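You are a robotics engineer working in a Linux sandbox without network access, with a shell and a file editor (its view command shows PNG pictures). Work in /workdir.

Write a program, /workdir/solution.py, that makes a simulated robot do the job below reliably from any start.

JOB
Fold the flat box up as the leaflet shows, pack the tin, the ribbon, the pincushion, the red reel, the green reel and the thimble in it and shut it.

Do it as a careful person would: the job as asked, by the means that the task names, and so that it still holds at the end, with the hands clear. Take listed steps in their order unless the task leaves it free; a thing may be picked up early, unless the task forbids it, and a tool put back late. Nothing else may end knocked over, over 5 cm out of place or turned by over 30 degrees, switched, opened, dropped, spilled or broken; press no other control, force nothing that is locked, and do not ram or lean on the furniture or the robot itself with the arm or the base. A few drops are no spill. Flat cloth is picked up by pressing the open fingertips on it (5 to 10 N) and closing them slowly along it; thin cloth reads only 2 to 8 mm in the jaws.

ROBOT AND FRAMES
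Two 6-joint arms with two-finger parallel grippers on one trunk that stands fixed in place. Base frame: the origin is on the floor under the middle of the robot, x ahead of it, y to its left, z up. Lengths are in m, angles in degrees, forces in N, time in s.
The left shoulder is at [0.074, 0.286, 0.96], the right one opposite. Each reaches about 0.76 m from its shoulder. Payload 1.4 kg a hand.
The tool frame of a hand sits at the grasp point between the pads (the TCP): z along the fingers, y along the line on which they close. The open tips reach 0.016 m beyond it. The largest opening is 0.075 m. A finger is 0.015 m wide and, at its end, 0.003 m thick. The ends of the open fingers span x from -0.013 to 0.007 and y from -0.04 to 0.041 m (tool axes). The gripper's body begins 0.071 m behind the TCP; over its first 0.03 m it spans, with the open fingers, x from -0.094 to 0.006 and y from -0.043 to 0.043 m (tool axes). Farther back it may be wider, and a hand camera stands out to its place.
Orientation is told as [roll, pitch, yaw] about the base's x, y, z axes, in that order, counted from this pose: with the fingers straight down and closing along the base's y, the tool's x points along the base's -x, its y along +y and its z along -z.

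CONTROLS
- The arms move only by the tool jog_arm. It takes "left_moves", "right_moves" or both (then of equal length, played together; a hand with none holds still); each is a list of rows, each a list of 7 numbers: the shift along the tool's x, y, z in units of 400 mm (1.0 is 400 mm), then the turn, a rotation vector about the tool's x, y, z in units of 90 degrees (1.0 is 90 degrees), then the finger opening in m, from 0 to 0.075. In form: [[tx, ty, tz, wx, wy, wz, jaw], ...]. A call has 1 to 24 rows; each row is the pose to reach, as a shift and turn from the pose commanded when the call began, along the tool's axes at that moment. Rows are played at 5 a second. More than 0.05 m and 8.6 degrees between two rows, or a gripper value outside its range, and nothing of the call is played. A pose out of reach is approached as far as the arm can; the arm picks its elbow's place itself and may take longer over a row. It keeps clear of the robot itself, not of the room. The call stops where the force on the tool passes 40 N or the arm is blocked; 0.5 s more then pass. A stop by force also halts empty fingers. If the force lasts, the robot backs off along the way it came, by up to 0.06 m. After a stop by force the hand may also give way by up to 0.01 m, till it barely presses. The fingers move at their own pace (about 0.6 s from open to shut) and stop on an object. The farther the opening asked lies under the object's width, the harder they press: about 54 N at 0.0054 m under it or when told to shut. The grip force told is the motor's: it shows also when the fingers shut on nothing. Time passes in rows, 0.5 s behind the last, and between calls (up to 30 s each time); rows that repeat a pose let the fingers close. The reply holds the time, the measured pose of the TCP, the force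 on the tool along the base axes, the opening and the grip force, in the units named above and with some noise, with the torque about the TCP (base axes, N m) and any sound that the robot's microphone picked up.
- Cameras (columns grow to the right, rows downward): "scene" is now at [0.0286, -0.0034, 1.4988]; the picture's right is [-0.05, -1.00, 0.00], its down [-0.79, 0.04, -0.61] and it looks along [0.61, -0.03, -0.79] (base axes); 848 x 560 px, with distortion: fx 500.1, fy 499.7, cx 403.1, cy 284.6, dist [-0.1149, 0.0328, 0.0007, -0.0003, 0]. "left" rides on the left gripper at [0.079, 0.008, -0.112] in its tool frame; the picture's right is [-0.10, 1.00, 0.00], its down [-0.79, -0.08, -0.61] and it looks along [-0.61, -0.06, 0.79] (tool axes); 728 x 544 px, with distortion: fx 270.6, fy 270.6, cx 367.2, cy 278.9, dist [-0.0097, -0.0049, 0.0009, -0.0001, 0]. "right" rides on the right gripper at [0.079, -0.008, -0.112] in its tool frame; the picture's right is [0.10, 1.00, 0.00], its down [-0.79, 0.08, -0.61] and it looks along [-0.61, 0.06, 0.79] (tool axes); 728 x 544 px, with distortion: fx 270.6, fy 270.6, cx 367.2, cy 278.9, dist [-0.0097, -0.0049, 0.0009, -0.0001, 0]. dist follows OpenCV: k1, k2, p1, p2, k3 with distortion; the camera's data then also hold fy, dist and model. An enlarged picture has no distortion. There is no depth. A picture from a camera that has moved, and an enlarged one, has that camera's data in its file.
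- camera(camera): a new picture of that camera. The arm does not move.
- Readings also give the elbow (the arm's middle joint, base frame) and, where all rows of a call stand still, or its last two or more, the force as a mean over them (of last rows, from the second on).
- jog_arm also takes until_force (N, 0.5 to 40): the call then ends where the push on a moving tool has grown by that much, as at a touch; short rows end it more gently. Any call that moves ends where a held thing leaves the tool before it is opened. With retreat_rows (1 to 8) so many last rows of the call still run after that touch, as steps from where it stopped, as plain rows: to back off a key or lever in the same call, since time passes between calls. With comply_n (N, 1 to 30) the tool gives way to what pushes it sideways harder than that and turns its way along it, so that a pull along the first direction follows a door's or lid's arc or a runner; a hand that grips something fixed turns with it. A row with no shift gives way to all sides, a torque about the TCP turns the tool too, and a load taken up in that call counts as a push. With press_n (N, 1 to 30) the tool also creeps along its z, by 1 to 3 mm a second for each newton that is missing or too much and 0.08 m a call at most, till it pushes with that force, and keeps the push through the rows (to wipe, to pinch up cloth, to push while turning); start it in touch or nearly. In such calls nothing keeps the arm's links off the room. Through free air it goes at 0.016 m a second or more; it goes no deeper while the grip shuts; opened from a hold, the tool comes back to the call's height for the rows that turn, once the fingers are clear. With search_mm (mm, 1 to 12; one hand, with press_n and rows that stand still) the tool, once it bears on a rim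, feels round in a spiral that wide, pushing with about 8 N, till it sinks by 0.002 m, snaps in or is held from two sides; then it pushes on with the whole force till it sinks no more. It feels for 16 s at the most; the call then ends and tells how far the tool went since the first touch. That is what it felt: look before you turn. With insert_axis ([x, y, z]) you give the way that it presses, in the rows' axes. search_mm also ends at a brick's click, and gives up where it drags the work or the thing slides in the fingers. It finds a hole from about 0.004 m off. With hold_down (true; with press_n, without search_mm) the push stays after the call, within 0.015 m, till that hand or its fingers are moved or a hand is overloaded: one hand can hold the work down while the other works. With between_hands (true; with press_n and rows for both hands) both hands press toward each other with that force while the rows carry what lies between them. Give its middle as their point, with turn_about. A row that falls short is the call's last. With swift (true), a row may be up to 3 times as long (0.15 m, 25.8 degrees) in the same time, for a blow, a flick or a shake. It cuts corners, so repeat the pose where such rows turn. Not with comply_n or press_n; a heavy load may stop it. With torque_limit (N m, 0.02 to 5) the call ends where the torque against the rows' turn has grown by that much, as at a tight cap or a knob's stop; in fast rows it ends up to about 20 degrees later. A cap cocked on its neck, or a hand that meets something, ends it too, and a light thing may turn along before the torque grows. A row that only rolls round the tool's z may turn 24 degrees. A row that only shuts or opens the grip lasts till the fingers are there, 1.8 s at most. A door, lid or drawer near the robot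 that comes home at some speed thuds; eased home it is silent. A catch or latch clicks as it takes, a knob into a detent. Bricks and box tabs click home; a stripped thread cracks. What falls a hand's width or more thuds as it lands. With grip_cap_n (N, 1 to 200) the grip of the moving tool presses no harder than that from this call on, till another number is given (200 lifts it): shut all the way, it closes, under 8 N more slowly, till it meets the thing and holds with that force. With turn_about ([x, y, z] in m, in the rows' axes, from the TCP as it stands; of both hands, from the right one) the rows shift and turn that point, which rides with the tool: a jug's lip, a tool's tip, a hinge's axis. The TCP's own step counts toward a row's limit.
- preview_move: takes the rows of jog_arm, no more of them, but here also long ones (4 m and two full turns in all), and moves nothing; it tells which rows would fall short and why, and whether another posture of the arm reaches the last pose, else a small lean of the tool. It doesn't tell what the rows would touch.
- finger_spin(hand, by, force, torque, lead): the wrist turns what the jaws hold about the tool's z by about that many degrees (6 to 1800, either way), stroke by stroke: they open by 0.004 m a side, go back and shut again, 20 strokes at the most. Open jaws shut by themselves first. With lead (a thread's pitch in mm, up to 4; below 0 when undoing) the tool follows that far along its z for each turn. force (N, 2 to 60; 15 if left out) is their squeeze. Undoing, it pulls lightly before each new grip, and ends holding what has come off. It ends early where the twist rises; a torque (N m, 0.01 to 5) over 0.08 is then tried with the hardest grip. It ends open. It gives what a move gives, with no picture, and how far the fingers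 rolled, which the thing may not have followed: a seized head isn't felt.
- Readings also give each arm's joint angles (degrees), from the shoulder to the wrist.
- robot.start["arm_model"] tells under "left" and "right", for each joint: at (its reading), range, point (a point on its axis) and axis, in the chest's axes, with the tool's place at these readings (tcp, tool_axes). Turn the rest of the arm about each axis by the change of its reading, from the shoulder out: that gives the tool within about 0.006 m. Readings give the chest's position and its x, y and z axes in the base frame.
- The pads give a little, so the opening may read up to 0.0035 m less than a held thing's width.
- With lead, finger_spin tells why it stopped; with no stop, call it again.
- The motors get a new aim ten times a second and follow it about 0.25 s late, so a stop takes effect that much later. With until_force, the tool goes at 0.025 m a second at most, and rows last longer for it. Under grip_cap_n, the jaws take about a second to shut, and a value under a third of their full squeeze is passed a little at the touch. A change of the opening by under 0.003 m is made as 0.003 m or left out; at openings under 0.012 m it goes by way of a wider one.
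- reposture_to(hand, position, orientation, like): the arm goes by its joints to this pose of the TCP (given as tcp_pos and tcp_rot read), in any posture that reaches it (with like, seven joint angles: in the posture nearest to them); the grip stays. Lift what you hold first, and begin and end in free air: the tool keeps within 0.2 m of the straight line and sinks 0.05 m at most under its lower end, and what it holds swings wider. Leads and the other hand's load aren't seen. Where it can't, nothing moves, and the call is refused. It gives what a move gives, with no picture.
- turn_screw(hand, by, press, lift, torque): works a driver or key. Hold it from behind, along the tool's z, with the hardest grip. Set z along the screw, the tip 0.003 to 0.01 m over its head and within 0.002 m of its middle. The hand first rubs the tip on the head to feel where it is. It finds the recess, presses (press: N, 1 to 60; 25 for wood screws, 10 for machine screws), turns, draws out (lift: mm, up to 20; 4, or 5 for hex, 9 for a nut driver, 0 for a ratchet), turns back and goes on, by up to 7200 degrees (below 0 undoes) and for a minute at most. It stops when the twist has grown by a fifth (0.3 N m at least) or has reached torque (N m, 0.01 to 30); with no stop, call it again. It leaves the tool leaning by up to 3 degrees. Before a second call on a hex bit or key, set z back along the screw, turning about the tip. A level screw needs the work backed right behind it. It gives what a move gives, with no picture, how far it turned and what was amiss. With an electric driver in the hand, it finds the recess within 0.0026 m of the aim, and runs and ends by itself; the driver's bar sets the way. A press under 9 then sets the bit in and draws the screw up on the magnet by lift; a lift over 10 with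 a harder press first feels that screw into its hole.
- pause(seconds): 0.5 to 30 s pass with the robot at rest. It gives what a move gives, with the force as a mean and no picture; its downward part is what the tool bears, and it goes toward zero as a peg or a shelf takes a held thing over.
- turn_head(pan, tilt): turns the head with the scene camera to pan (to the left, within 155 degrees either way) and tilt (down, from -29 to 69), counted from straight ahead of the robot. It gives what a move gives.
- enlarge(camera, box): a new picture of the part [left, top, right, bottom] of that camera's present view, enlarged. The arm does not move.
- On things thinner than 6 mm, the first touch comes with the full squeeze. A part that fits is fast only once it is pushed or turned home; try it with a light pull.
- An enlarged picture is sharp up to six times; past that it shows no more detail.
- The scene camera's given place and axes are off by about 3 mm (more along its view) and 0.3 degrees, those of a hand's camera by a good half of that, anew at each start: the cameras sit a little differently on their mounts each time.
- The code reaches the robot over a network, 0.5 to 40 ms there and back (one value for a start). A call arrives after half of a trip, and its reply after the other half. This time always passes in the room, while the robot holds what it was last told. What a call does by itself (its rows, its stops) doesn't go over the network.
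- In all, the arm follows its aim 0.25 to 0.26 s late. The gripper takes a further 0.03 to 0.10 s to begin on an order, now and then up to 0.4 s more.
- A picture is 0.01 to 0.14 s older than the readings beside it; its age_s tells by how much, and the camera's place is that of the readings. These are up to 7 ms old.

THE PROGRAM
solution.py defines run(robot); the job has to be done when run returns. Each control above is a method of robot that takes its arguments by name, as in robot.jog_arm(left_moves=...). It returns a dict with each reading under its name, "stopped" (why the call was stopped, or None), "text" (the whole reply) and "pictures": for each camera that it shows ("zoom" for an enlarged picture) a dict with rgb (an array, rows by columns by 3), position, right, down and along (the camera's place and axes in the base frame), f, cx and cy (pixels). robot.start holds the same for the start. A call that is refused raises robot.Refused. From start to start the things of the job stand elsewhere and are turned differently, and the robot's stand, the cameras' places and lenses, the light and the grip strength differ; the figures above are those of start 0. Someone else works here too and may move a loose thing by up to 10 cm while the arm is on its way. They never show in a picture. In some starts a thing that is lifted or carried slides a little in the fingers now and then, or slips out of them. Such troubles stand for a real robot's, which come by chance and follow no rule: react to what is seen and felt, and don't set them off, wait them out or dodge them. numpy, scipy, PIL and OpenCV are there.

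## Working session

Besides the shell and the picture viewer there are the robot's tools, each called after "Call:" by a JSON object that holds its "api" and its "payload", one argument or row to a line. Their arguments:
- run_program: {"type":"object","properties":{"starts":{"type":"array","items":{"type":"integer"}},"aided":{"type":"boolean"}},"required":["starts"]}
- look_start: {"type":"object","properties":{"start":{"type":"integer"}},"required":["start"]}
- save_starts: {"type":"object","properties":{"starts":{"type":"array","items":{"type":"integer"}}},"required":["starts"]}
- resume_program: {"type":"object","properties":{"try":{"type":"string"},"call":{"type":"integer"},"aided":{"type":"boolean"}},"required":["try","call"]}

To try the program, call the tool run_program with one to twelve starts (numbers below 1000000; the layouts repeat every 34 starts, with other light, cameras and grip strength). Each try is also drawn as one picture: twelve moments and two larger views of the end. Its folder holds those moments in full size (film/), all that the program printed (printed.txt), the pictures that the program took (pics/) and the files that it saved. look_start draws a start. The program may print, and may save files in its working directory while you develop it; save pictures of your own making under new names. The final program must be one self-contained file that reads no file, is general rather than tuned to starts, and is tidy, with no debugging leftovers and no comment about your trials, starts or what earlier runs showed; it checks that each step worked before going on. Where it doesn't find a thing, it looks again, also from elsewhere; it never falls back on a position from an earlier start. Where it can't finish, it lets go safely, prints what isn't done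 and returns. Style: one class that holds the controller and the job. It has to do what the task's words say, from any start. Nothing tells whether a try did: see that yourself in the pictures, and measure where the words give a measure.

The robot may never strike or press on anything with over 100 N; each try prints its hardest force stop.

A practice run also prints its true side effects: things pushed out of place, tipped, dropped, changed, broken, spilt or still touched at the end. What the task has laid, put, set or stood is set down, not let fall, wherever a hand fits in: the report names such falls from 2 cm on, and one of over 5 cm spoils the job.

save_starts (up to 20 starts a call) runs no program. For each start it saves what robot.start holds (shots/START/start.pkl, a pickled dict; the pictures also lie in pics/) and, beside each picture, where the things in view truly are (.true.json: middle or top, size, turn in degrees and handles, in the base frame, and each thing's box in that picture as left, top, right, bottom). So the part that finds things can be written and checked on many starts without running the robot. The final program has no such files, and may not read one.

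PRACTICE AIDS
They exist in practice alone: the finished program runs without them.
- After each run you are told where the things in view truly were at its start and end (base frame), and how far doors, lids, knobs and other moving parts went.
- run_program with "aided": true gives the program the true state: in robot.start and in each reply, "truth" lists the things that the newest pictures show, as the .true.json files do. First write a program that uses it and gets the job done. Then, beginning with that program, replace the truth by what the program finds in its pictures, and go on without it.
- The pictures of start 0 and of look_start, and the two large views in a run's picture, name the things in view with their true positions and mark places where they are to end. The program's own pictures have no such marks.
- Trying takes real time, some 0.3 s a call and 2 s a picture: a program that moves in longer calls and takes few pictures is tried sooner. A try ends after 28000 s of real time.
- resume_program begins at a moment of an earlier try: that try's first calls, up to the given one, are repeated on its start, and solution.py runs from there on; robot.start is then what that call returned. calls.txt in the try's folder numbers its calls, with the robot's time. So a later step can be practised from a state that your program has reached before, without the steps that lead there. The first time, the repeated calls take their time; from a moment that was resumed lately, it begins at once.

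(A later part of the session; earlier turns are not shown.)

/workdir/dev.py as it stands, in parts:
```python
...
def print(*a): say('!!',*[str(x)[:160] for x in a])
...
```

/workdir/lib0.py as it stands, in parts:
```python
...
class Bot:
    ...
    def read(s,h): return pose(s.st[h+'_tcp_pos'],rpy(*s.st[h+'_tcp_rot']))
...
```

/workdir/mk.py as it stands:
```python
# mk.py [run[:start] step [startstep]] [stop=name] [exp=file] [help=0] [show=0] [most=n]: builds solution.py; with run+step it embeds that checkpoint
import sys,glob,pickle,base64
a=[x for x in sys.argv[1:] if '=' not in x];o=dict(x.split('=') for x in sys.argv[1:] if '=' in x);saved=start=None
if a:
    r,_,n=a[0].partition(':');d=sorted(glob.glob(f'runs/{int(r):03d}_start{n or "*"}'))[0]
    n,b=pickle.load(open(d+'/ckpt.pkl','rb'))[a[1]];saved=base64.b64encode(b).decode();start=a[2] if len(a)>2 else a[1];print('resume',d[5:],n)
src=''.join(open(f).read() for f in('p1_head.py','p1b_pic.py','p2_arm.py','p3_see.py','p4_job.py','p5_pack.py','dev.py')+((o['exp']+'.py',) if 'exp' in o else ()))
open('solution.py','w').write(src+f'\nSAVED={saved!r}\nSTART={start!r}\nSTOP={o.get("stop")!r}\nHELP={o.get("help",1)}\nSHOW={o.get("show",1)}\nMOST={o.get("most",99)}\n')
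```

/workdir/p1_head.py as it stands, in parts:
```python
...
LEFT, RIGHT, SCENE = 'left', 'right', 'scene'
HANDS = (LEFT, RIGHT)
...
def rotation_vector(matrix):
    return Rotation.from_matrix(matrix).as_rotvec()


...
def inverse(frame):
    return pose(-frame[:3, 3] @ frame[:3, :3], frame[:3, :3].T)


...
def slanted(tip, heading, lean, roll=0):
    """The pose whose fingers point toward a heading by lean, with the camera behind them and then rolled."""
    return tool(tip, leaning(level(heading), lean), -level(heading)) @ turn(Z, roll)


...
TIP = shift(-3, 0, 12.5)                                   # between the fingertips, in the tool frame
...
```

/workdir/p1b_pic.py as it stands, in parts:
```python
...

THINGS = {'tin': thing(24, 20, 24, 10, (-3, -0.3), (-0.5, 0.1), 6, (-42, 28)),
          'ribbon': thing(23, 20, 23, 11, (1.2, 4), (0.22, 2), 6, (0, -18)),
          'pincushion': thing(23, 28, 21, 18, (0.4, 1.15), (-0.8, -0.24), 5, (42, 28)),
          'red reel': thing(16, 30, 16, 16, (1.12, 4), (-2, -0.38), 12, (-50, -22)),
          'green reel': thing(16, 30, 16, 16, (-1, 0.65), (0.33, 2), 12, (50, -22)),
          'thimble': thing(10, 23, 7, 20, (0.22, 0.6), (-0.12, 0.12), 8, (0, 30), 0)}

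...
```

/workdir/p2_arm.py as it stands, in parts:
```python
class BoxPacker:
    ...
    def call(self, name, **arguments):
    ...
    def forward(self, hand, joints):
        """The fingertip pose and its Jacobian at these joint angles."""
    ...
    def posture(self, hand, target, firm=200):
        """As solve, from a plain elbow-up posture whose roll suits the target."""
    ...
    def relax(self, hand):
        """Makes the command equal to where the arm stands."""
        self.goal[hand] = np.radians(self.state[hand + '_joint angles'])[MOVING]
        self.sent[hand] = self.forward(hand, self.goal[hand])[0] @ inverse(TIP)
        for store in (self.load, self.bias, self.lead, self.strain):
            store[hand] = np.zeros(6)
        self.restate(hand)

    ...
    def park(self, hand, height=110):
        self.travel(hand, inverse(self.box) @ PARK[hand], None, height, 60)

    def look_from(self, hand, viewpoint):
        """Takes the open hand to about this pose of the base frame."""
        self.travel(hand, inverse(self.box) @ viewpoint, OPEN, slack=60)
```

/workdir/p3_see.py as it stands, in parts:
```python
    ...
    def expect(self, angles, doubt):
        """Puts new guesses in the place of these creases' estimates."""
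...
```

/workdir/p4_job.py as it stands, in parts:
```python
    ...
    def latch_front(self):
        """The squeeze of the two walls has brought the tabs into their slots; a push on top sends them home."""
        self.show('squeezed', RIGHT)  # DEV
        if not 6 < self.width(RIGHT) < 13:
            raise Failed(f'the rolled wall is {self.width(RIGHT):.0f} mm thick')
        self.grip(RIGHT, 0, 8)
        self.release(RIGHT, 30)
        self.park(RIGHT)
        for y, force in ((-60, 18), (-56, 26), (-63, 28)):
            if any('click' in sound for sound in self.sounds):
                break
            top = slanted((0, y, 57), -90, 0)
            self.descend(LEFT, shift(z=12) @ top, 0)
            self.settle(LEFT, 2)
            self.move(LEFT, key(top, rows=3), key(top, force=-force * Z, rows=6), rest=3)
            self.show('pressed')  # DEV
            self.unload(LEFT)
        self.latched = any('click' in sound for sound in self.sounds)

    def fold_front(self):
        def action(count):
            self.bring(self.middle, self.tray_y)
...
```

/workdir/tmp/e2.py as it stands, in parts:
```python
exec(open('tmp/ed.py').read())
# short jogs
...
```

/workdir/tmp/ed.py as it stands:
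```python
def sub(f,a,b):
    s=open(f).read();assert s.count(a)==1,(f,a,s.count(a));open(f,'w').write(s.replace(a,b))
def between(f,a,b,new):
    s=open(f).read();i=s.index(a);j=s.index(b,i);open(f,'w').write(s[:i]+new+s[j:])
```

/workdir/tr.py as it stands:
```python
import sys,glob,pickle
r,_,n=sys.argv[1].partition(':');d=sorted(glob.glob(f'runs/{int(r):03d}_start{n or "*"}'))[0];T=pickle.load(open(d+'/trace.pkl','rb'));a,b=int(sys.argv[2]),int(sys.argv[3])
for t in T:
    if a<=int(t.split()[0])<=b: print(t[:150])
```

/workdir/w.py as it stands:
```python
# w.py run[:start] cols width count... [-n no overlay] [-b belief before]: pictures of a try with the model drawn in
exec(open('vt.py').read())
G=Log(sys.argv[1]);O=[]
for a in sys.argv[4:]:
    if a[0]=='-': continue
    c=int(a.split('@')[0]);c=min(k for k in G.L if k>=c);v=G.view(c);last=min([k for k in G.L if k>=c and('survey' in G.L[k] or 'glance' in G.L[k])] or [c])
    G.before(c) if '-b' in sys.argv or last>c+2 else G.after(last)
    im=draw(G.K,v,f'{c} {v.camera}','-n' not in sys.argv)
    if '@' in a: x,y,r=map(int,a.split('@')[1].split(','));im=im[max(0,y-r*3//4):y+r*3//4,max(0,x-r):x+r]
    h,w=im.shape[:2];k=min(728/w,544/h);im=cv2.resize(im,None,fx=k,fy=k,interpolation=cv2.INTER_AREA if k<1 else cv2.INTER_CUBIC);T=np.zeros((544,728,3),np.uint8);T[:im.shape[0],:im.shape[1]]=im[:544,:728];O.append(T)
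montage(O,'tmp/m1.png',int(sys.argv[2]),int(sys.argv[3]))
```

```bash
cd /workdir; for n in 3 14 34; do echo "== $n"; grep -E "^#|!!|stopped|SHORT|heard|pressed|squeezed" runs/066_start$n/dev.txt | cut -c1-170 | awk '/# pack/{exit}{print}'; done
```

```text
== 3
# bear 0 t0
# room 44 t59
# place 75 t91
# far 143 t155
# near 244 t243
# ears 341 t334
# front 583 t566
   638 squeezed r(-47,-66,15.6) e(-2,-4,-3) w8.4 f(2,8,-0) top=70 inn=110 ffe=90 box(8,-1,9 y0 t5)
   664 pressed l(-1,-61,59.9) e(-1,-1,3) w0.0 f(0,0,23) top=70 ffe=90 box(2,-1,2 y-1 t0)
   678 pressed l(-5,-56,54.9) e(-5,0,-2) w0.0 f(-0,-2,30) top=70 ffe=90 box(2,-2,1 y-1 t0)
   692 pressed l(-6,-62,55.3) e(-6,1,-2) w0.0 f(1,1,32) ffe=90 box(2,-1,2 y-0 t0)
   711 squeezed r(-26,-64,21.0) e(-1,-4,-1) w8.4 f(-1,-2,3) box(-2,0,2 y-1 t0)
   heard click, click 736
   737 pressed l(0,-61,58.1) e(0,-1,1) w0.0 f(1,-1,22) top=90 inn=89 box(-2,-0,2 y-0 t0)
# fw 746 t704
# nw 873 t822
# flap 1033 t970
# back 1126 t1059
== 14
# bear 0 t0
# room 44 t60
# place 47 t62
# far 177 t192
# near 357 t348
# ears 460 t443
# front 672 t657
   727 squeezed r(-46,-66,16.5) e(-1,-4,-3) w8.4 f(0,3,-0) ffe=90 box(2,-1,2 y-0 t0)
   heard click, click 750
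   751 pressed l(0,-64,56.1) e(0,-4,-1) w0.0 f(2,1,20) ffe=90 inn=92 top=88 box(0,-1,2 y-0 t0)
# fw 760 t736
# nw 885 t852
# flap 1100 t1054
# back 1189 t1141
== 34
# bear 0 t0
# room 44 t60
# place 47 t62
# far 80 t95
# near 185 t187
# ears 314 t302
# front 536 t526
   591 squeezed r(-45,-63,20.6) e(0,-1,2) w8.4 f(1,3,1) box(5,3,2 y-0 t0)
   heard click, click 608
   609 pressed l(-3,-60,56.4) e(-3,0,-1) w0.0 f(1,-0,21) inn=89 top=90 box(2,2,2 y-0 t0)
# fw 618 t598
# nw 769 t740
# flap 898 t860
# back 1017 t971
```

```bash
cd /workdir && for n in 3 14; do echo "== $n"; awk '/# pack/,0' runs/066_start$n/dev.txt | grep -vE " S \(| g [lr] " | cut -c1-150 | head -75; done
```

```text
== 3
# pack 1164 t1116
  1172 things tin[4 0] rib[4 0] pin[0 0] red[ 4 -2] gre[ 3 -1] thi[ 1 -1]
 > packing the tin 0 1172
   way tin [568. -54.] (30, 0, 0) 0 jaw 75 room 32 head 26
   seen [2.4 1. ]
   1182 picked r(188,-154,8.4) e(1,2,2) w46.5 f(-7,-3,2) top=87 inn=93 box(-1,-0,1 y-1 t0)
   1196 set r(-44,25,10.7) e(-2,-3,-1) w46.5 f(1,-0,6) top=87 inn=93 box(-1,-1,1 y-1 t0)
  1212 things rib[4 0] pin[0 0] red[ 4 -2] gre[ 3 -1] thi[ 2 -1] in:tin[-41  23  12]
 > packing the ribbon 0 1212
   way ribbon [687. -71.] (40, 0, 0) 0 jaw 75 room 28 head 20
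   seen [-26.5  90.3]
!! packing the ribbon: the ribbon has been moved
  1225 things rib[3 1] pin[0 0] red[ 4 -2] gre[ 3 -1] thi[ 2 -1] in:tin[-41  23  12]
 > packing the ribbon 1 1225
   way ribbon [656.  16.] (50, 0, 0) 0 jaw 75 room 5 head 18
   seen [8.3 1.6]
   1235 picked r(285,-79,12.5) e(0,1,4) w44.4 f(-4,-2,2) inn=93 box(-1,-0,1 y-0 t0)
   way ribbon [595. -55.] (50, 0, 0) 0 jaw 75 room 5 head 25
   1242 set r(209,-157,10.3) e(-7,-1,-2) w44.4 f(-2,0,6) top=87 inn=93 box(-1,-0,1 y-0 t0)
  1256 things rib[3 0] pin[0 0] red[ 3 -2] gre[ 2 -1] thi[ 2 -1] in:tin[-41  23  12]
 > packing the ribbon 2 1256
   way ribbon [581. -60.] (30, 0, 0) 0 jaw 75 room 32 head 25
   seen [1.7 0.2]
   1266 picked r(213,-157,10.2) e(3,1,4) w44.1 f(-4,-2,2) top=87 inn=93 box(-1,-0,1 y-0 t0)
   1282 set r(-3,-22,11.9) e(-3,-4,-1) w44.1 f(-1,-1,6) top=87 inn=93 box(1,-1,1 y-0 t0)
  1298 things pin[0 0] red[ 3 -2] gre[ 2 -1] thi[ 2 -1] in:rib[ -2 -30  12]
 > packing the pincushion 0 1298
   way pincushion [395. -73.] (30, 0, 0) 0 jaw 75 room 24 head 34
   seen [-1.3 -2.2]
   stopped stopped in row 1 (right hand): the force on the tool passed its limit at 40 N (the readings are from after the stop); the commanded pose is
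   restate r(13,-184,7.7) e(-0,0,-0) w67.5 f(-1,-1,4)
!! packing the pincushion: the arm was stopped: stopped in row 1 (right hand): the force on the tool passed its limit at 40 N (the readings are from a
  1324 things pin[0 0] red[ 3 -2] gre[ 2 -1] thi[ 2 -1] in:rib[ -2 -30  12]
 > packing the pincushion 1 1324
   way pincushion [395. -73.] (30, 0, 0) 0 jaw 75 room 24 head 34
   seen [-0.9 -3. ]
   1340 picked r(23,-178,7.2) e(6,4,2) w44.8 f(-9,-3,13) top=87 inn=93 box(-1,-0,1 y-0 t0)
   1352 set r(39,25,10.8) e(-3,-3,1) w44.8 f(1,-0,6) top=87 inn=93 box(-0,-0,1 y-0 t0)
  1366 things red[ 3 -2] gre[ 2 -1] thi[ 2 -1] in:pin[37 19 16]
 > packing the red reel 0 1366
   way red reel [313. -73.] (30, 0, 0) 0 jaw 62 room 28 head 62
   seen [-1.3  4.6]
   1376 picked r(-67,-176,10.7) e(0,-0,-1) w30.8 f(-2,-2,2) top=86 inn=93 box(-1,1,1 y-0 t0)
   1390 set r(-51,-23,13.2) e(-1,-1,-0) w30.8 f(-1,-2,6) top=86 inn=93 box(-1,1,1 y-0 t0)
  1406 things gre[ 2 -1] thi[ 2 -1] in:red[-47 -26  17]
 > packing the green reel 0 1406
   way green reel [ 339. -157.] (30, 0, 0) 0 jaw 62 room 19 head 47
   seen [1.6 5.4]
   1416 picked r(-35,-259,10.1) e(0,-0,-2) w30.8 f(-3,-2,2) top=86 inn=93 box(-1,-0,1 y-0 t0)
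   1426 set r(47,-24,12.3) e(-3,-2,-1) w30.8 f(-0,-2,7) top=86 inn=93 box(0,-0,1 y-0 t0)
  1440 things thi[ 2 -1] in:gre[ 47 -32  17]
 > packing the thimble 0 1440
   way thimble [488. -79.] (30, 0, 0) 0 jaw 50 room 34 head 27
   seen [-10.1  -6.6]
   1450 picked r(105,-185,8.7) e(2,1,1) w0.0 f(-4,-1,2) top=86 inn=93 box(-1,1,1 y-0 t0)
!! packing the thimble: the fingers hold 0 mm instead of the thimble
  1458 things thi[ 3 -1] in:gre[ 47 -32  17]
 > packing the thimble 1 1458
   way thimble [495. -76.] (30, 0, 0) 0 jaw 50 room 34 head 27
   seen [-11.   -6.2]
   1468 picked r(109,-181,8.7) e(1,1,1) w0.0 f(-4,-1,2) top=86 inn=93 box(-2,0,1 y-1 t0)
!! packing the thimble: the fingers hold 0 mm instead of the thimble
  1476 things thi[ 3 -1] in:gre[ 47 -32  17]
 > packing the thimble 2 1476
   way thimble [499. -72.] (30, 0, 0) 0 jaw 50 room 34 head 27
   seen [-10.   -6.5]
   stopped stopped in row 3 (right hand): the held thing left the tool; the commanded pose is now the measured one 1485
   restate r(118,-174,9.7) e(-0,-0,-0) w0.0 f(1,-0,-0)
!! packing the thimble: the arm was stopped: stopped in row 3 (right hand): the held thing left the tool; the commanded pose is now the measured one
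  1494 things thi[ 1 -1] in:gre[ 47 -32  17]
 > packing the thimble 3 1494
   way thimble [507. -67.] (30, 0, 0) 0 jaw 50 room 34 head 27
   seen [-10.   -6.1]
   1504 picked r(116,-175,8.3) e(-0,1,0) w0.0 f(-4,-1,2) top=86 inn=93 box(-2,0,1 y-1 t0)
!! packing the thimble: the fingers hold 0 mm instead of the thimble
== 14
# pack 1235 t1204
  1243 things tin[ 2 -2] rib[ 3 -2] pin[ 0 -1] red[ 2 -2] gre[ 2 -1] thi[ 0 -1]
 > packing the tin 0 1243
   way tin [ 293. -184.] (30, 0, 0) 0 jaw 75 room 22 head 66
   seen [-1.3  5.6]
   stopped stopped in row 1 (right hand): the force on the tool passed its limit at 49 N (the readings are from after the stop); the commanded pose is
   restate r(-64,-298,7.2) e(0,0,0) w57.8 f(-0,0,2)
!! packing the tin: the arm was stopped: stopped in row 1 (right hand): the force on the tool passed its limit at 49 N (the readings are from after th
  1269 things tin[ 2 -2] rib[ 3 -2] pin[ 0 -1] red[ 2 -2] gre[ 3 -1] thi[ 0 -1]
 > packing the tin 1 1269
   way tin [ 293. -184.] (30, 0, 0) 0 jaw 75 room 22 head 66
   seen [-1.6  5.4]
   stopped stopped in row 3 (right hand): the force on the tool passed its limit at 42 N (the readings are from after the stop); the commanded pose is
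   restate r(-70,-299,7.4) e(0,0,0) w73.4 f(-3,-1,7)
!! packing the tin: the arm was stopped: stopped in row 3 (right hand): the force on the tool passed its limit at 42 N (the readings are from after th
  1291 things tin[ 2 -2] rib[ 3 -2] pin[ 0 -1] red[ 2 -2] gre[ 3 -1] thi[ 0 -1]
 > packing the tin 2 1291
   way tin [ 293. -184.] (30, 0, 0) 0 jaw 75 room 22 head 66
   seen [-1.3  6. ]
   stopped stopped in row 1 (right hand): the force on the tool passed its limit at 48 N (the readings are from after the stop); the commanded pose is
   restate r(-64,-292,7.1) e(0,0,0) w69.8 f(-0,-0,3)
!! packing the tin: the arm was stopped: stopped in row 1 (right hand): the force on the tool passed its limit at 48 N (the readings are from after th
  1317 things tin[ 2 -2] rib[ 3 -2] pin[ 0 -1] red[ 2 -2] gre[ 3 -1] thi[ 0 -1]
 > packing the tin 3 1317
   way tin [ 293. -184.] (30, 0, 0) 0 jaw 75 room 22 head 66
   seen [-1.4  5.9]
   stopped stopped in row 3 (right hand): the force on the tool passed its limit at 43 N (the readings are from after the stop); the commanded pose is
   restate r(-72,-303,7.5) e(0,-0,-0) w74.6 f(-3,-0,9)
!! packing the tin: the arm was stopped: stopped in row 3 (right hand): the force on the tool passed its limit at 43 N (the readings are from after th
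  1339 things tin[ 2 -2] rib[ 3 -2] pin[ 0 -1] red[ 2 -2] gre[ 3 -1] thi[ 0 -1]
 > packing the tin 4 1339
   way tin [ 293. -184.] (30, 0, 0) 0 jaw 75 room 22 head 66
   seen [-1.8  5. ]
   stopped stopped in row 1 (right hand): the force on the tool passed its limit at 55 N (the readings are from after the stop); the commanded pose is
   restate r(-68,-299,7.0) e(1,0,0) w67.7 f(-1,-1,3)
!! packing the tin: the arm was stopped: stopped in row 1 (right hand): the force on the tool passed its limit at 55 N (the readings are from after th
  1365 things tin[ 2 -2] rib[ 3 -2] pin[ 0 -1] red[ 2 -2] gre[ 3 -1] thi[ 0 -1]
 > packing the tin 5 1365
   way tin [ 293. -184.] (30, 0, 0) 0 jaw 75 room 22 head 66
   seen [-1.7  5.2]
   stopped stopped in row 3 (right hand): the force on the tool passed its limit at 45 N (the readings are from after the stop); the commanded pose is
   restate r(-71,-300,7.5) e(1,0,-0) w74.8 f(-3,-1,8)
!! packing the tin: the arm was stopped: stopped in row 3 (right hand): the force on the tool passed its limit at 45 N (the readings are from after th
  1387 things tin[ 2 -2] rib[ 3 -2] pin[ 0 -1] red[ 2 -2] gre[ 3 -1] thi[ 0 -1]
 > packing the tin 6 1387
FAILED packing the tin
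```

```bash
cd /workdir && awk '/# pack/,0' runs/066_start34/dev.txt | grep -vE " S \(| g [lr] " | cut -c1-130 | head -62; echo == 4; awk '/# fw/,0' runs/066_start4/dev.txt | grep -vE " g [lr] " | cut -c1-200 | head -24; grep '!!' runs/066_start4/dev.txt | cut -c1-75 | sed 's/[0-9]\+/N/g' | sort | uniq -c
```

```text
# pack 1063 t1036
  1071 things tin[ 5 -1] rib[3 0] pin[0 1] red[3 0] gre[ 5 -1] thi[0 1]
 > packing the tin 0 1071
   way tin [ 685. -238.] (30, 0, 0) 0 jaw 75 room 32 head 6
   seen [5.  3.2]
   1087 picked r(255,-297,12.0) e(-0,-2,6) w46.7 f(2,2,7) inn=92 top=87 box(-2,-1,1 y-0 t0)
   1103 set r(-44,24,12.0) e(-2,-4,-3) w46.4 f(1,-0,4) inn=92 top=87 box(-2,-4,1 y-0 t0)
  1119 things rib[3 0] pin[0 1] red[3 0] gre[ 5 -1] thi[0 2] in:tin[-40  29  12]
 > packing the ribbon 0 1119
   way ribbon [ 445. -177.] (30, 0, 0) 0 jaw 75 room 11 head -2
   seen [ 0.9 -0.3]
   1135 picked r(15,-238,7.9) e(1,-0,2) w45.1 f(-10,-0,13) inn=92 top=87 box(-3,-1,1 y0 t0)
   1149 set r(-2,-21,10.8) e(-2,-3,-0) w45.1 f(-1,-1,7) inn=92 top=87 box(0,-2,1 y0 t0)
  1165 things pin[0 1] red[3 0] gre[ 5 -1] thi[1 1] in:rib[ -1 -21  12]
 > packing the pincushion 0 1165
   way pincushion [ 463. -254.] (30, 0, 0) 0 jaw 75 room 31 head 7
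   seen [-0.7 -0.5]
   stopped stopped in row 1 (right hand): the force on the tool passed its limit at 40 N (the readings are from after the stop); t
   restate r(30,-315,8.8) e(0,-0,0) w44.6 f(-1,-0,4)
!! packing the pincushion: the arm was stopped: stopped in row 1 (right hand): the force on the tool passed its limit at 40 N (the
  1191 things pin[0 1] red[3 0] gre[ 5 -1] thi[1 1] in:rib[ -1 -21  12]
 > packing the pincushion 1 1191
   way pincushion [ 463. -252.] (30, 0, 0) 0 jaw 75 room 31 head 7
   seen [ 0.  -0.4]
   1207 picked r(32,-313,7.4) e(-0,-1,2) w44.0 f(-13,-2,19) inn=92 top=87 box(-3,-2,1 y0 t0)
   1223 set r(40,26,10.8) e(-2,-2,0) w44.0 f(-2,-2,8) inn=92 top=87 box(0,-3,1 y-0 t0)
  1239 things red[3 0] gre[ 5 -1] thi[1 1] in:pin[39 29 16]
 > packing the red reel 0 1239
   way red reel [ 588. -192.] (30, 0, 0) 0 jaw 62 room 11 head 12
   seen [5.  1.5]
   1249 picked r(162,-250,12.9) e(2,1,1) w31.1 f(-5,-2,2) inn=92 top=87 box(-3,-1,1 y-0 t0)
   1265 set r(-52,-25,14.2) e(-2,-3,-2) w31.1 f(-0,-2,6) inn=92 top=87 box(-1,-4,1 y-0 t0)
  1281 things gre[ 5 -1] thi[2 0] in:red[-49 -29  17]
 > packing the green reel 0 1281
   way green reel [ 792. -257.] (58, 0, 0) 0 jaw 62 room 0 head -7
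   seen [75.4 -3.8]
!! packing the green reel: the green reel has been moved
  1294 things gre[ 6 -1] thi[ 2 -1] in:red[-49 -29  17]
 > packing the green reel 1 1294
   way green reel [ 793. -257.] (58, 0, 0) 0 jaw 62 room 0 head -7
   seen [75.7 -3.7]
!! packing the green reel: the green reel has been moved
  1307 things gre[ 6 -1] thi[2 0] in:red[-49 -29  17]
 > packing the green reel 2 1307
   way green reel [ 793. -257.] (58, 0, 0) 0 jaw 62 room 0 head 13
   seen [76.2 26.9]
!! packing the green reel: the green reel has been moved
  1320 things gre[ 6 -1] thi[2 0] in:red[-49 -29  17]
 > packing the green reel 3 1320
   way green reel [ 793. -257.] (58, 0, 0) 0 jaw 62 room 0 head -7
   seen [73.5 -3.5]
!! packing the green reel: the green reel has been moved
  1333 things gre[ 6 -1] thi[ 2 -1] in:red[-49 -29  17]
 > packing the green reel 4 1333
   way green reel [ 793. -257.] (58, 0, 0) 0 jaw 62 room 0 head 13
   seen [76.9 26.4]
!! packing the green reel: the green reel has been moved
  1346 things gre[ 6 -1] thi[2 0] in:red[-49 -29  17]
 > packing the green reel 5 1346
   way green reel [ 793. -257.] (58, 0, 0) 0 jaw 62 room 0 head -7
   seen [76.1 -4.3]
!! packing the green reel: the green reel has been moved
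== 4
# fw 620 t609
 > folding the far wing 0 620
 > placing the box 0 620
  650 S (387,105,0.4) off(-1,2,2 y-0.4) top=75/89?? inn=105/91?? c [0, 0, 0]
   685 tipped r(17,-64,103.6) e(2,-1,0) w8.9 f(-6,-6,-2) fw=37 inn=92 top=89 box(21,0,58 y1 t38)
  706 S (386,106,0.7) off(-1,1,2 y0.3) top=74/88?? inn=105/91?? fw=18/nan c [0, 0, 0]
 > folding the far wing 1 706
 > placing the box 0 706
   restate r(-18,-62,28.8) e(-0,0,-0) w8.9 f(-1,-5,0)
!! placing the box: the arm was stopped: right hand would fall short: row 4, 5, 6 (row 4: the arm would meet the robot's body; short by 0.005 m and 0.0 degrees; no
  734 S (386,108,0.6) off(-1,1,2 y0.4) top=74/87?? inn=105/92?? c [0, 0, 0]
 > placing the box 1 734
   restate r(-21,-66,23.6) e(-0,-0,-0) w8.5 f(2,2,-0)
!! placing the box: the arm was stopped: right hand would fall short: row 4, 5, 6 (row 4: the arm would meet the robot's body; short by 0.004 m and 0.0 degrees; no
  764 S (386,106,0.7) off(-1,1,2 y0.3) top=73/87?? inn=105/92?? c [0, 0, 0]
 > placing the box 2 764
   restate r(-21,-64,25.9) e(0,0,1) w8.9 f(1,1,1)
!! placing the box: the arm was stopped: right hand would fall short: row 4, 5, 6 (row 4: the arm would meet the robot's body; short by 0.006 m and 0.0 degrees; no
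  792 S (387,105,0.6) off(-2,2,2 y0.4) top=73/86?? inn=105/93?? c [0, 0, 0]
 > placing the box 3 792
   restate r(-21,-63,25.6) e(-0,0,-0) w8.9 f(-0,-0,0)
!! placing the box: the arm was stopped: right hand would fall short: row 4, 5, 6 (row 4: the arm would meet the robot's body; short by 0.007 m and 0.0 degrees; no
  818 S (386,106,0.5) off(-1,2,2 y0.5) top=73/86?? inn=105/93 c [0, 0, 0]
 > placing the box 4 818
      2 !! folding the far wing: placing the box did not work
      6 !! folding the near wing: placing the box did not work
      1 !! letting go: the arm was stopped: right hand would fall short: row N, N, 
     78 !! placing the box: the arm was stopped: right hand would fall short: row N
```

```bash
cd /workdir && python3 - <<'E'
import pickle
L=pickle.load(open('runs/066_start3/log.pkl','rb'));print([(l['count'],l['cam'][0]) for l in L if 1172<l['count']<1460 and l['cam']=='right'])
L=pickle.load(open('runs/066_start34/log.pkl','rb'));print([(l['count'],l['cam'][0]) for l in L if 1230<l['count'] and l['cam']=='right'])
E
```

```text
[(1177, 'r'), (1182, 'r'), (1187, 'r'), (1196, 'r'), (1217, 'r'), (1230, 'r'), (1235, 'r'), (1242, 'r'), (1261, 'r'), (1266, 'r'), (1271, 'r'), (1282, 'r'), (1303, 'r'), (1329, 'r'), (1340, 'r'), (1347, 'r'), (1352, 'r'), (1371, 'r'), (1376, 'r'), (1381, 'r'), (1390, 'r'), (1411, 'r'), (1416, 'r'), (1421, 'r'), (1426, 'r'), (1445, 'r'), (1450, 'r')]
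[(1244, 'r'), (1249, 'r'), (1254, 'r'), (1265, 'r'), (1286, 'r'), (1299, 'r'), (1312, 'r'), (1325, 'r'), (1338, 'r'), (1351, 'r')]
```

```bash
cd /workdir && python3 w.py 66:3 4 440 1329@364,300,170 1340@364,330,120 1347@364,330,120 1445@364,300,170 -n && cp tmp/m1.png tmp/m2.png && python3 w.py 66:34 4 440 1286 1286@364,330,150 1244@364,300,170 1249@364,330,120 -n && python3 -c "
import cv2,numpy as np
cv2.imwrite('tmp/m1.png',np.vstack([cv2.imread('tmp/m2.png'),cv2.imread('tmp/m1.png')]))"; grep -m3 'fall short' runs/066_start4/calls.txt | cut -c1-400; python3 tr.py 66:4 708 730
```

```text
708 j r(-21,-66,83.1) e(-1,-3,-2) w39.6 f(0,0,2) q[ 56 33 100 24 120 49]
710 j r(-22,-68,54.7) e(-2,-5,-5) w39.6 f(1,0,2) q[ 56 36 102 20 120 50]
713 j r(-23,-66,23.9) e(-3,-3,-4) w39.6 f(0,0,2) q[ 56 40 103 14 120 51]
715 j r(-23,-66,24.1) e(-3,-3,-4) w39.6 f(0,-3,1) q[ 56 40 103 14 120 51]
717 j r(-18,-62,29.1) e(2,1,1) w39.6 f(-2,-4,1) q[ 56 40 102 14 121 51]
719 j r(-18,-62,29.0) e(2,1,1) w39.6 f(-2,-2,0) q[ 56 40 102 14 121 50]
721 j r(-18,-62,28.8) e(2,1,1) w8.9 f(-1,-5,0) q[ 56 40 102 14 121 51]
725 j r(-18,-63,29.1) e(1,-0,0) w24.8 f(1,0,0) q[ 56 40 102 14 121 51]
727 j r(-47,-64,61.8) e(-0,-1,-2) w24.8 f(2,3,-2) q[ 59 33 105 20 122 54]
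729 j l(-33,253,189.1) e(-1,-2,-1) w75.1 f(3,1,-0) q[-19  8 105 71 65 -97]
```

View /workdir/tmp/m1.png

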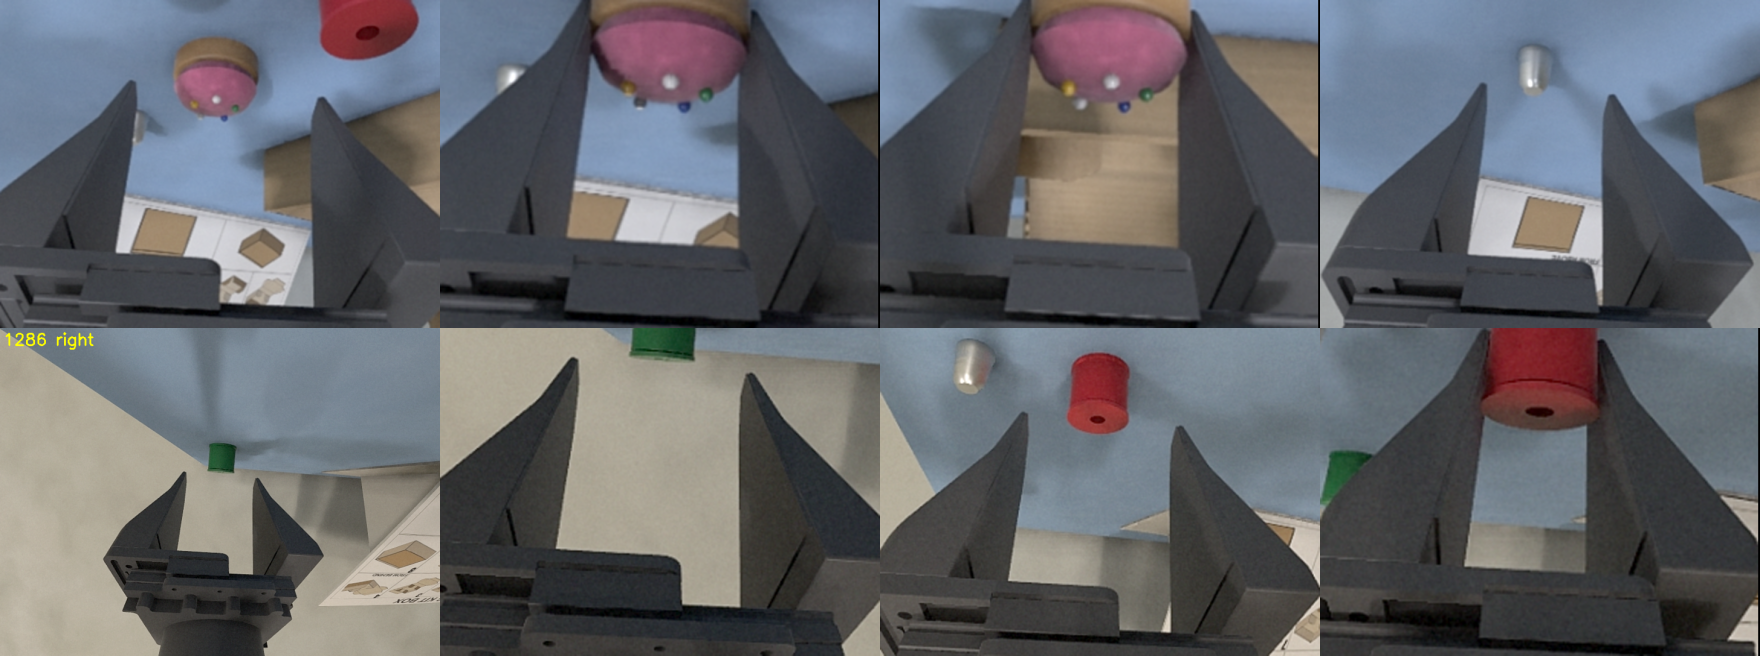

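```bash
cd /workdir && cat > e3.py <<'E'
def guard(s):
    for h in HANDS: s.relax(h)
    for h in HANDS: s.park(h)
    R=[]
    for h,ys,os in((RIGHT,(-170,40,160),[(0,0,0),(0,15,0),(0,28,0),(0,38,0),(0,50,0),(45,30,0),(90,30,0),(75,46,-30),(90,45,50),(88,40,-70),(30,10,0),(60,10,-60)]),(LEFT,(290,180),[(0,6,0),(0,30,0),(-90,25,0),(-90,0,0),(90,0,0),(-90,47,-90)])):
        for y in ys:
            s.look_from(h,slanted((400,y,860),0 if y<0 or h==LEFT else 40,25))
            for z in(760,830):
                for o in os:
                    P=[slanted((x,y,z),*o) for x in np.arange(390,160,-10)];Q=[s.posture(h,p) for p in P];k=[i for i,q in enumerate(Q) if q[1]<.5]
                    if not k: continue
                    Q=[Q[i][0] for i in k];T=[s.forward(h,q)[0]@inverse(TIP) for q in Q]
                    rows=[np.r_[t[:3,3]/400,rotation_vector(t[:3,:3])/(np.pi/2),.03].tolist() for t in [inverse(s.sent[h])@t for t in T]]
                    R.append((h,y,z,o,Q,s.call('preview_move',**{h+'_moves':rows})['text']))
        s.park(h)
    pickle.dump((s.chain,R),open('guard.pkl','wb'))
STEPS=lambda d:[('g',lambda:guard(d)),('x',None)]
E
python3 mk.py exp=e3 stop=x && cat > tmp/e4.py <<'E'
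exec(open('tmp/ed.py').read())
for a,b in (("(-0.5, 0.1), 6,","(-0.5, 0.1), 13,"),("(0.22, 2), 6,","(0.22, 2), 13,"),("(-0.8, -0.24), 5,","(-0.8, -0.24), 12,"),("(-2, -0.38), 12,","(-2, -0.38), 17,"),("(0.33, 2), 12,","(0.33, 2), 17,"),("(-0.12, 0.12), 8,","(-0.12, 0.12), 13,")): sub('p1b_pic.py',a,b)
sub('p4_job.py',"        self.latched = any('click' in sound for sound in self.sounds)\n","        self.latched = any('click' in sound for sound in self.sounds)\n        if self.latched:\n            self.expect({'top': 87, 'inner': 93}, 2)\n")
E
python3 tmp/e4.py
```

```text
(no output)
```

Call:
{"api": "run_program", "payload": {
  "starts": [4],
  "aided": true
}}

```text
start 4: the program ran to its end; ended at 36 s after 114 calls; force stops 0; side effects: none; picture: runs/067_start4/film.png
truly, at the start (base frame, m): flat box middle [0.366, 0.056, 0.741], turned 6.0 degrees; tin middle [0.439, -0.204, 0.75], turned -148.0 degrees; flat box inside top [0.366, 0.058, 0.743], turned 6.0 degrees; ribbon middle [0.207, -0.166, 0.75], turned 111.0 degrees; pincushion middle [0.558, -0.152, 0.754], turned 159.0 degrees; red reel middle [0.635, -0.185, 0.755], turned 100.0 degrees; green reel middle [0.348, -0.22, 0.755], turned 179.0 degrees; thimble middle [0.291, -0.164, 0.751], turned 49.0 degrees; flat box left side middle [0.253, 0.044, 0.741], turned to -0.0 degrees (shut 90.0, open 0.0); flat box left front ear middle [0.264, -0.048, 0.741], turned to -0.0 degrees (shut 90.0, open 0.0); flat box left back ear middle [0.243, 0.135, 0.741], turned to 0.0 degrees (shut 90.0, open 0.0); flat box front wall middle [0.376, -0.036, 0.741], turned to -0.0 degrees (shut 90.0, open 0.0); flat box back wall middle [0.355, 0.149, 0.741], turned to -0.0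 degrees (shut 90.0, open 0.0); flat box inner wall middle [0.383, -0.095, 0.741], turned to -0.0 degrees (shut 90.0, open 0.0); flat box wall top middle [0.38, -0.066, 0.741], turned to -0.0 degrees (shut 90.0, open 0.0); flat box left lid wing middle [0.244, 0.228, 0.741], turned to 0.0 degrees (shut 90.0, open 0.0)
truly, at the end (base frame, m): flat box middle [0.366, 0.056, 0.741], turned 6.0 degrees; tin middle [0.439, -0.204, 0.75], turned -148.0 degrees; flat box inside top [0.366, 0.058, 0.743], turned 6.0 degrees; ribbon middle [0.207, -0.166, 0.75], turned 111.0 degrees; pincushion middle [0.558, -0.152, 0.754], turned 159.0 degrees; red reel middle [0.635, -0.185, 0.755], turned 100.0 degrees; green reel middle [0.348, -0.22, 0.755], turned 179.0 degrees; thimble middle [0.291, -0.164, 0.751], turned 49.0 degrees; flat box lid flap middle [0.336, 0.319, 0.741], turned to 0.0 degrees (shut 90.0, open 0.0); flat box lid middle [0.345, 0.236, 0.741], turned to -0.0 degrees (shut 90.0, open 0.0); flat box left lid wing middle [0.244, 0.228, 0.741], turned to 0.0 degrees (shut 90.0, open 0.0); flat box right lid wing middle [0.446, 0.251, 0.741], turned to 0.0 degrees (shut 90.0, open 0.0); flat box inner wall middle [0.383, -0.095, 0.741], turned to -0.0 degrees (shut 90.0, open 0.0); flat box wall top middle [0.38, -0.066, 0.741], turned to -0.0 degrees (shut 90.0, open 0.0); flat box left front ear middle [0.264, -0.048, 0.741], turned to -0.0 degrees (shut 90.0, open 0.0); flat box front wall middle [0.376, -0.036, 0.741], turned to -0.0 degrees (shut 90.0, open 0.0)
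truly, parts that move: flat box left side turns from 90 (shut) to 0 (open) degrees: -0 at the start, -0 to -0 on the way, -0 at the end; flat box left front ear turns from 90 (shut) to 0 (open) degrees: -0 at the start, -0 to -0 on the way, -0 at the end; flat box left back ear turns from 90 (shut) to 0 (open) degrees: 0 at the start, 0 to 0 on the way, 0 at the end; flat box front wall turns from 90 (shut) to 0 (open) degrees: -0 at the start, -0 to -0 on the way, -0 at the end; flat box back wall turns from 90 (shut) to 0 (open) degrees: -0 at the start, -0 to -0 on the way, -0 at the end; flat box inner wall turns from 90 (shut) to 0 (open) degrees: -0 at the start, -0 to -0 on the way, -0 at the end; flat box wall top turns from 90 (shut) to 0 (open) degrees: -0 at the start, -0 to -0 on the way, -0 at the end; flat box left lid wing turns from 90 (shut) to 0 (open) degrees: 0 at the start, 0 to 0 on the way, 0 at the end
x done | 0 troubles, 114 calls 36 s
```

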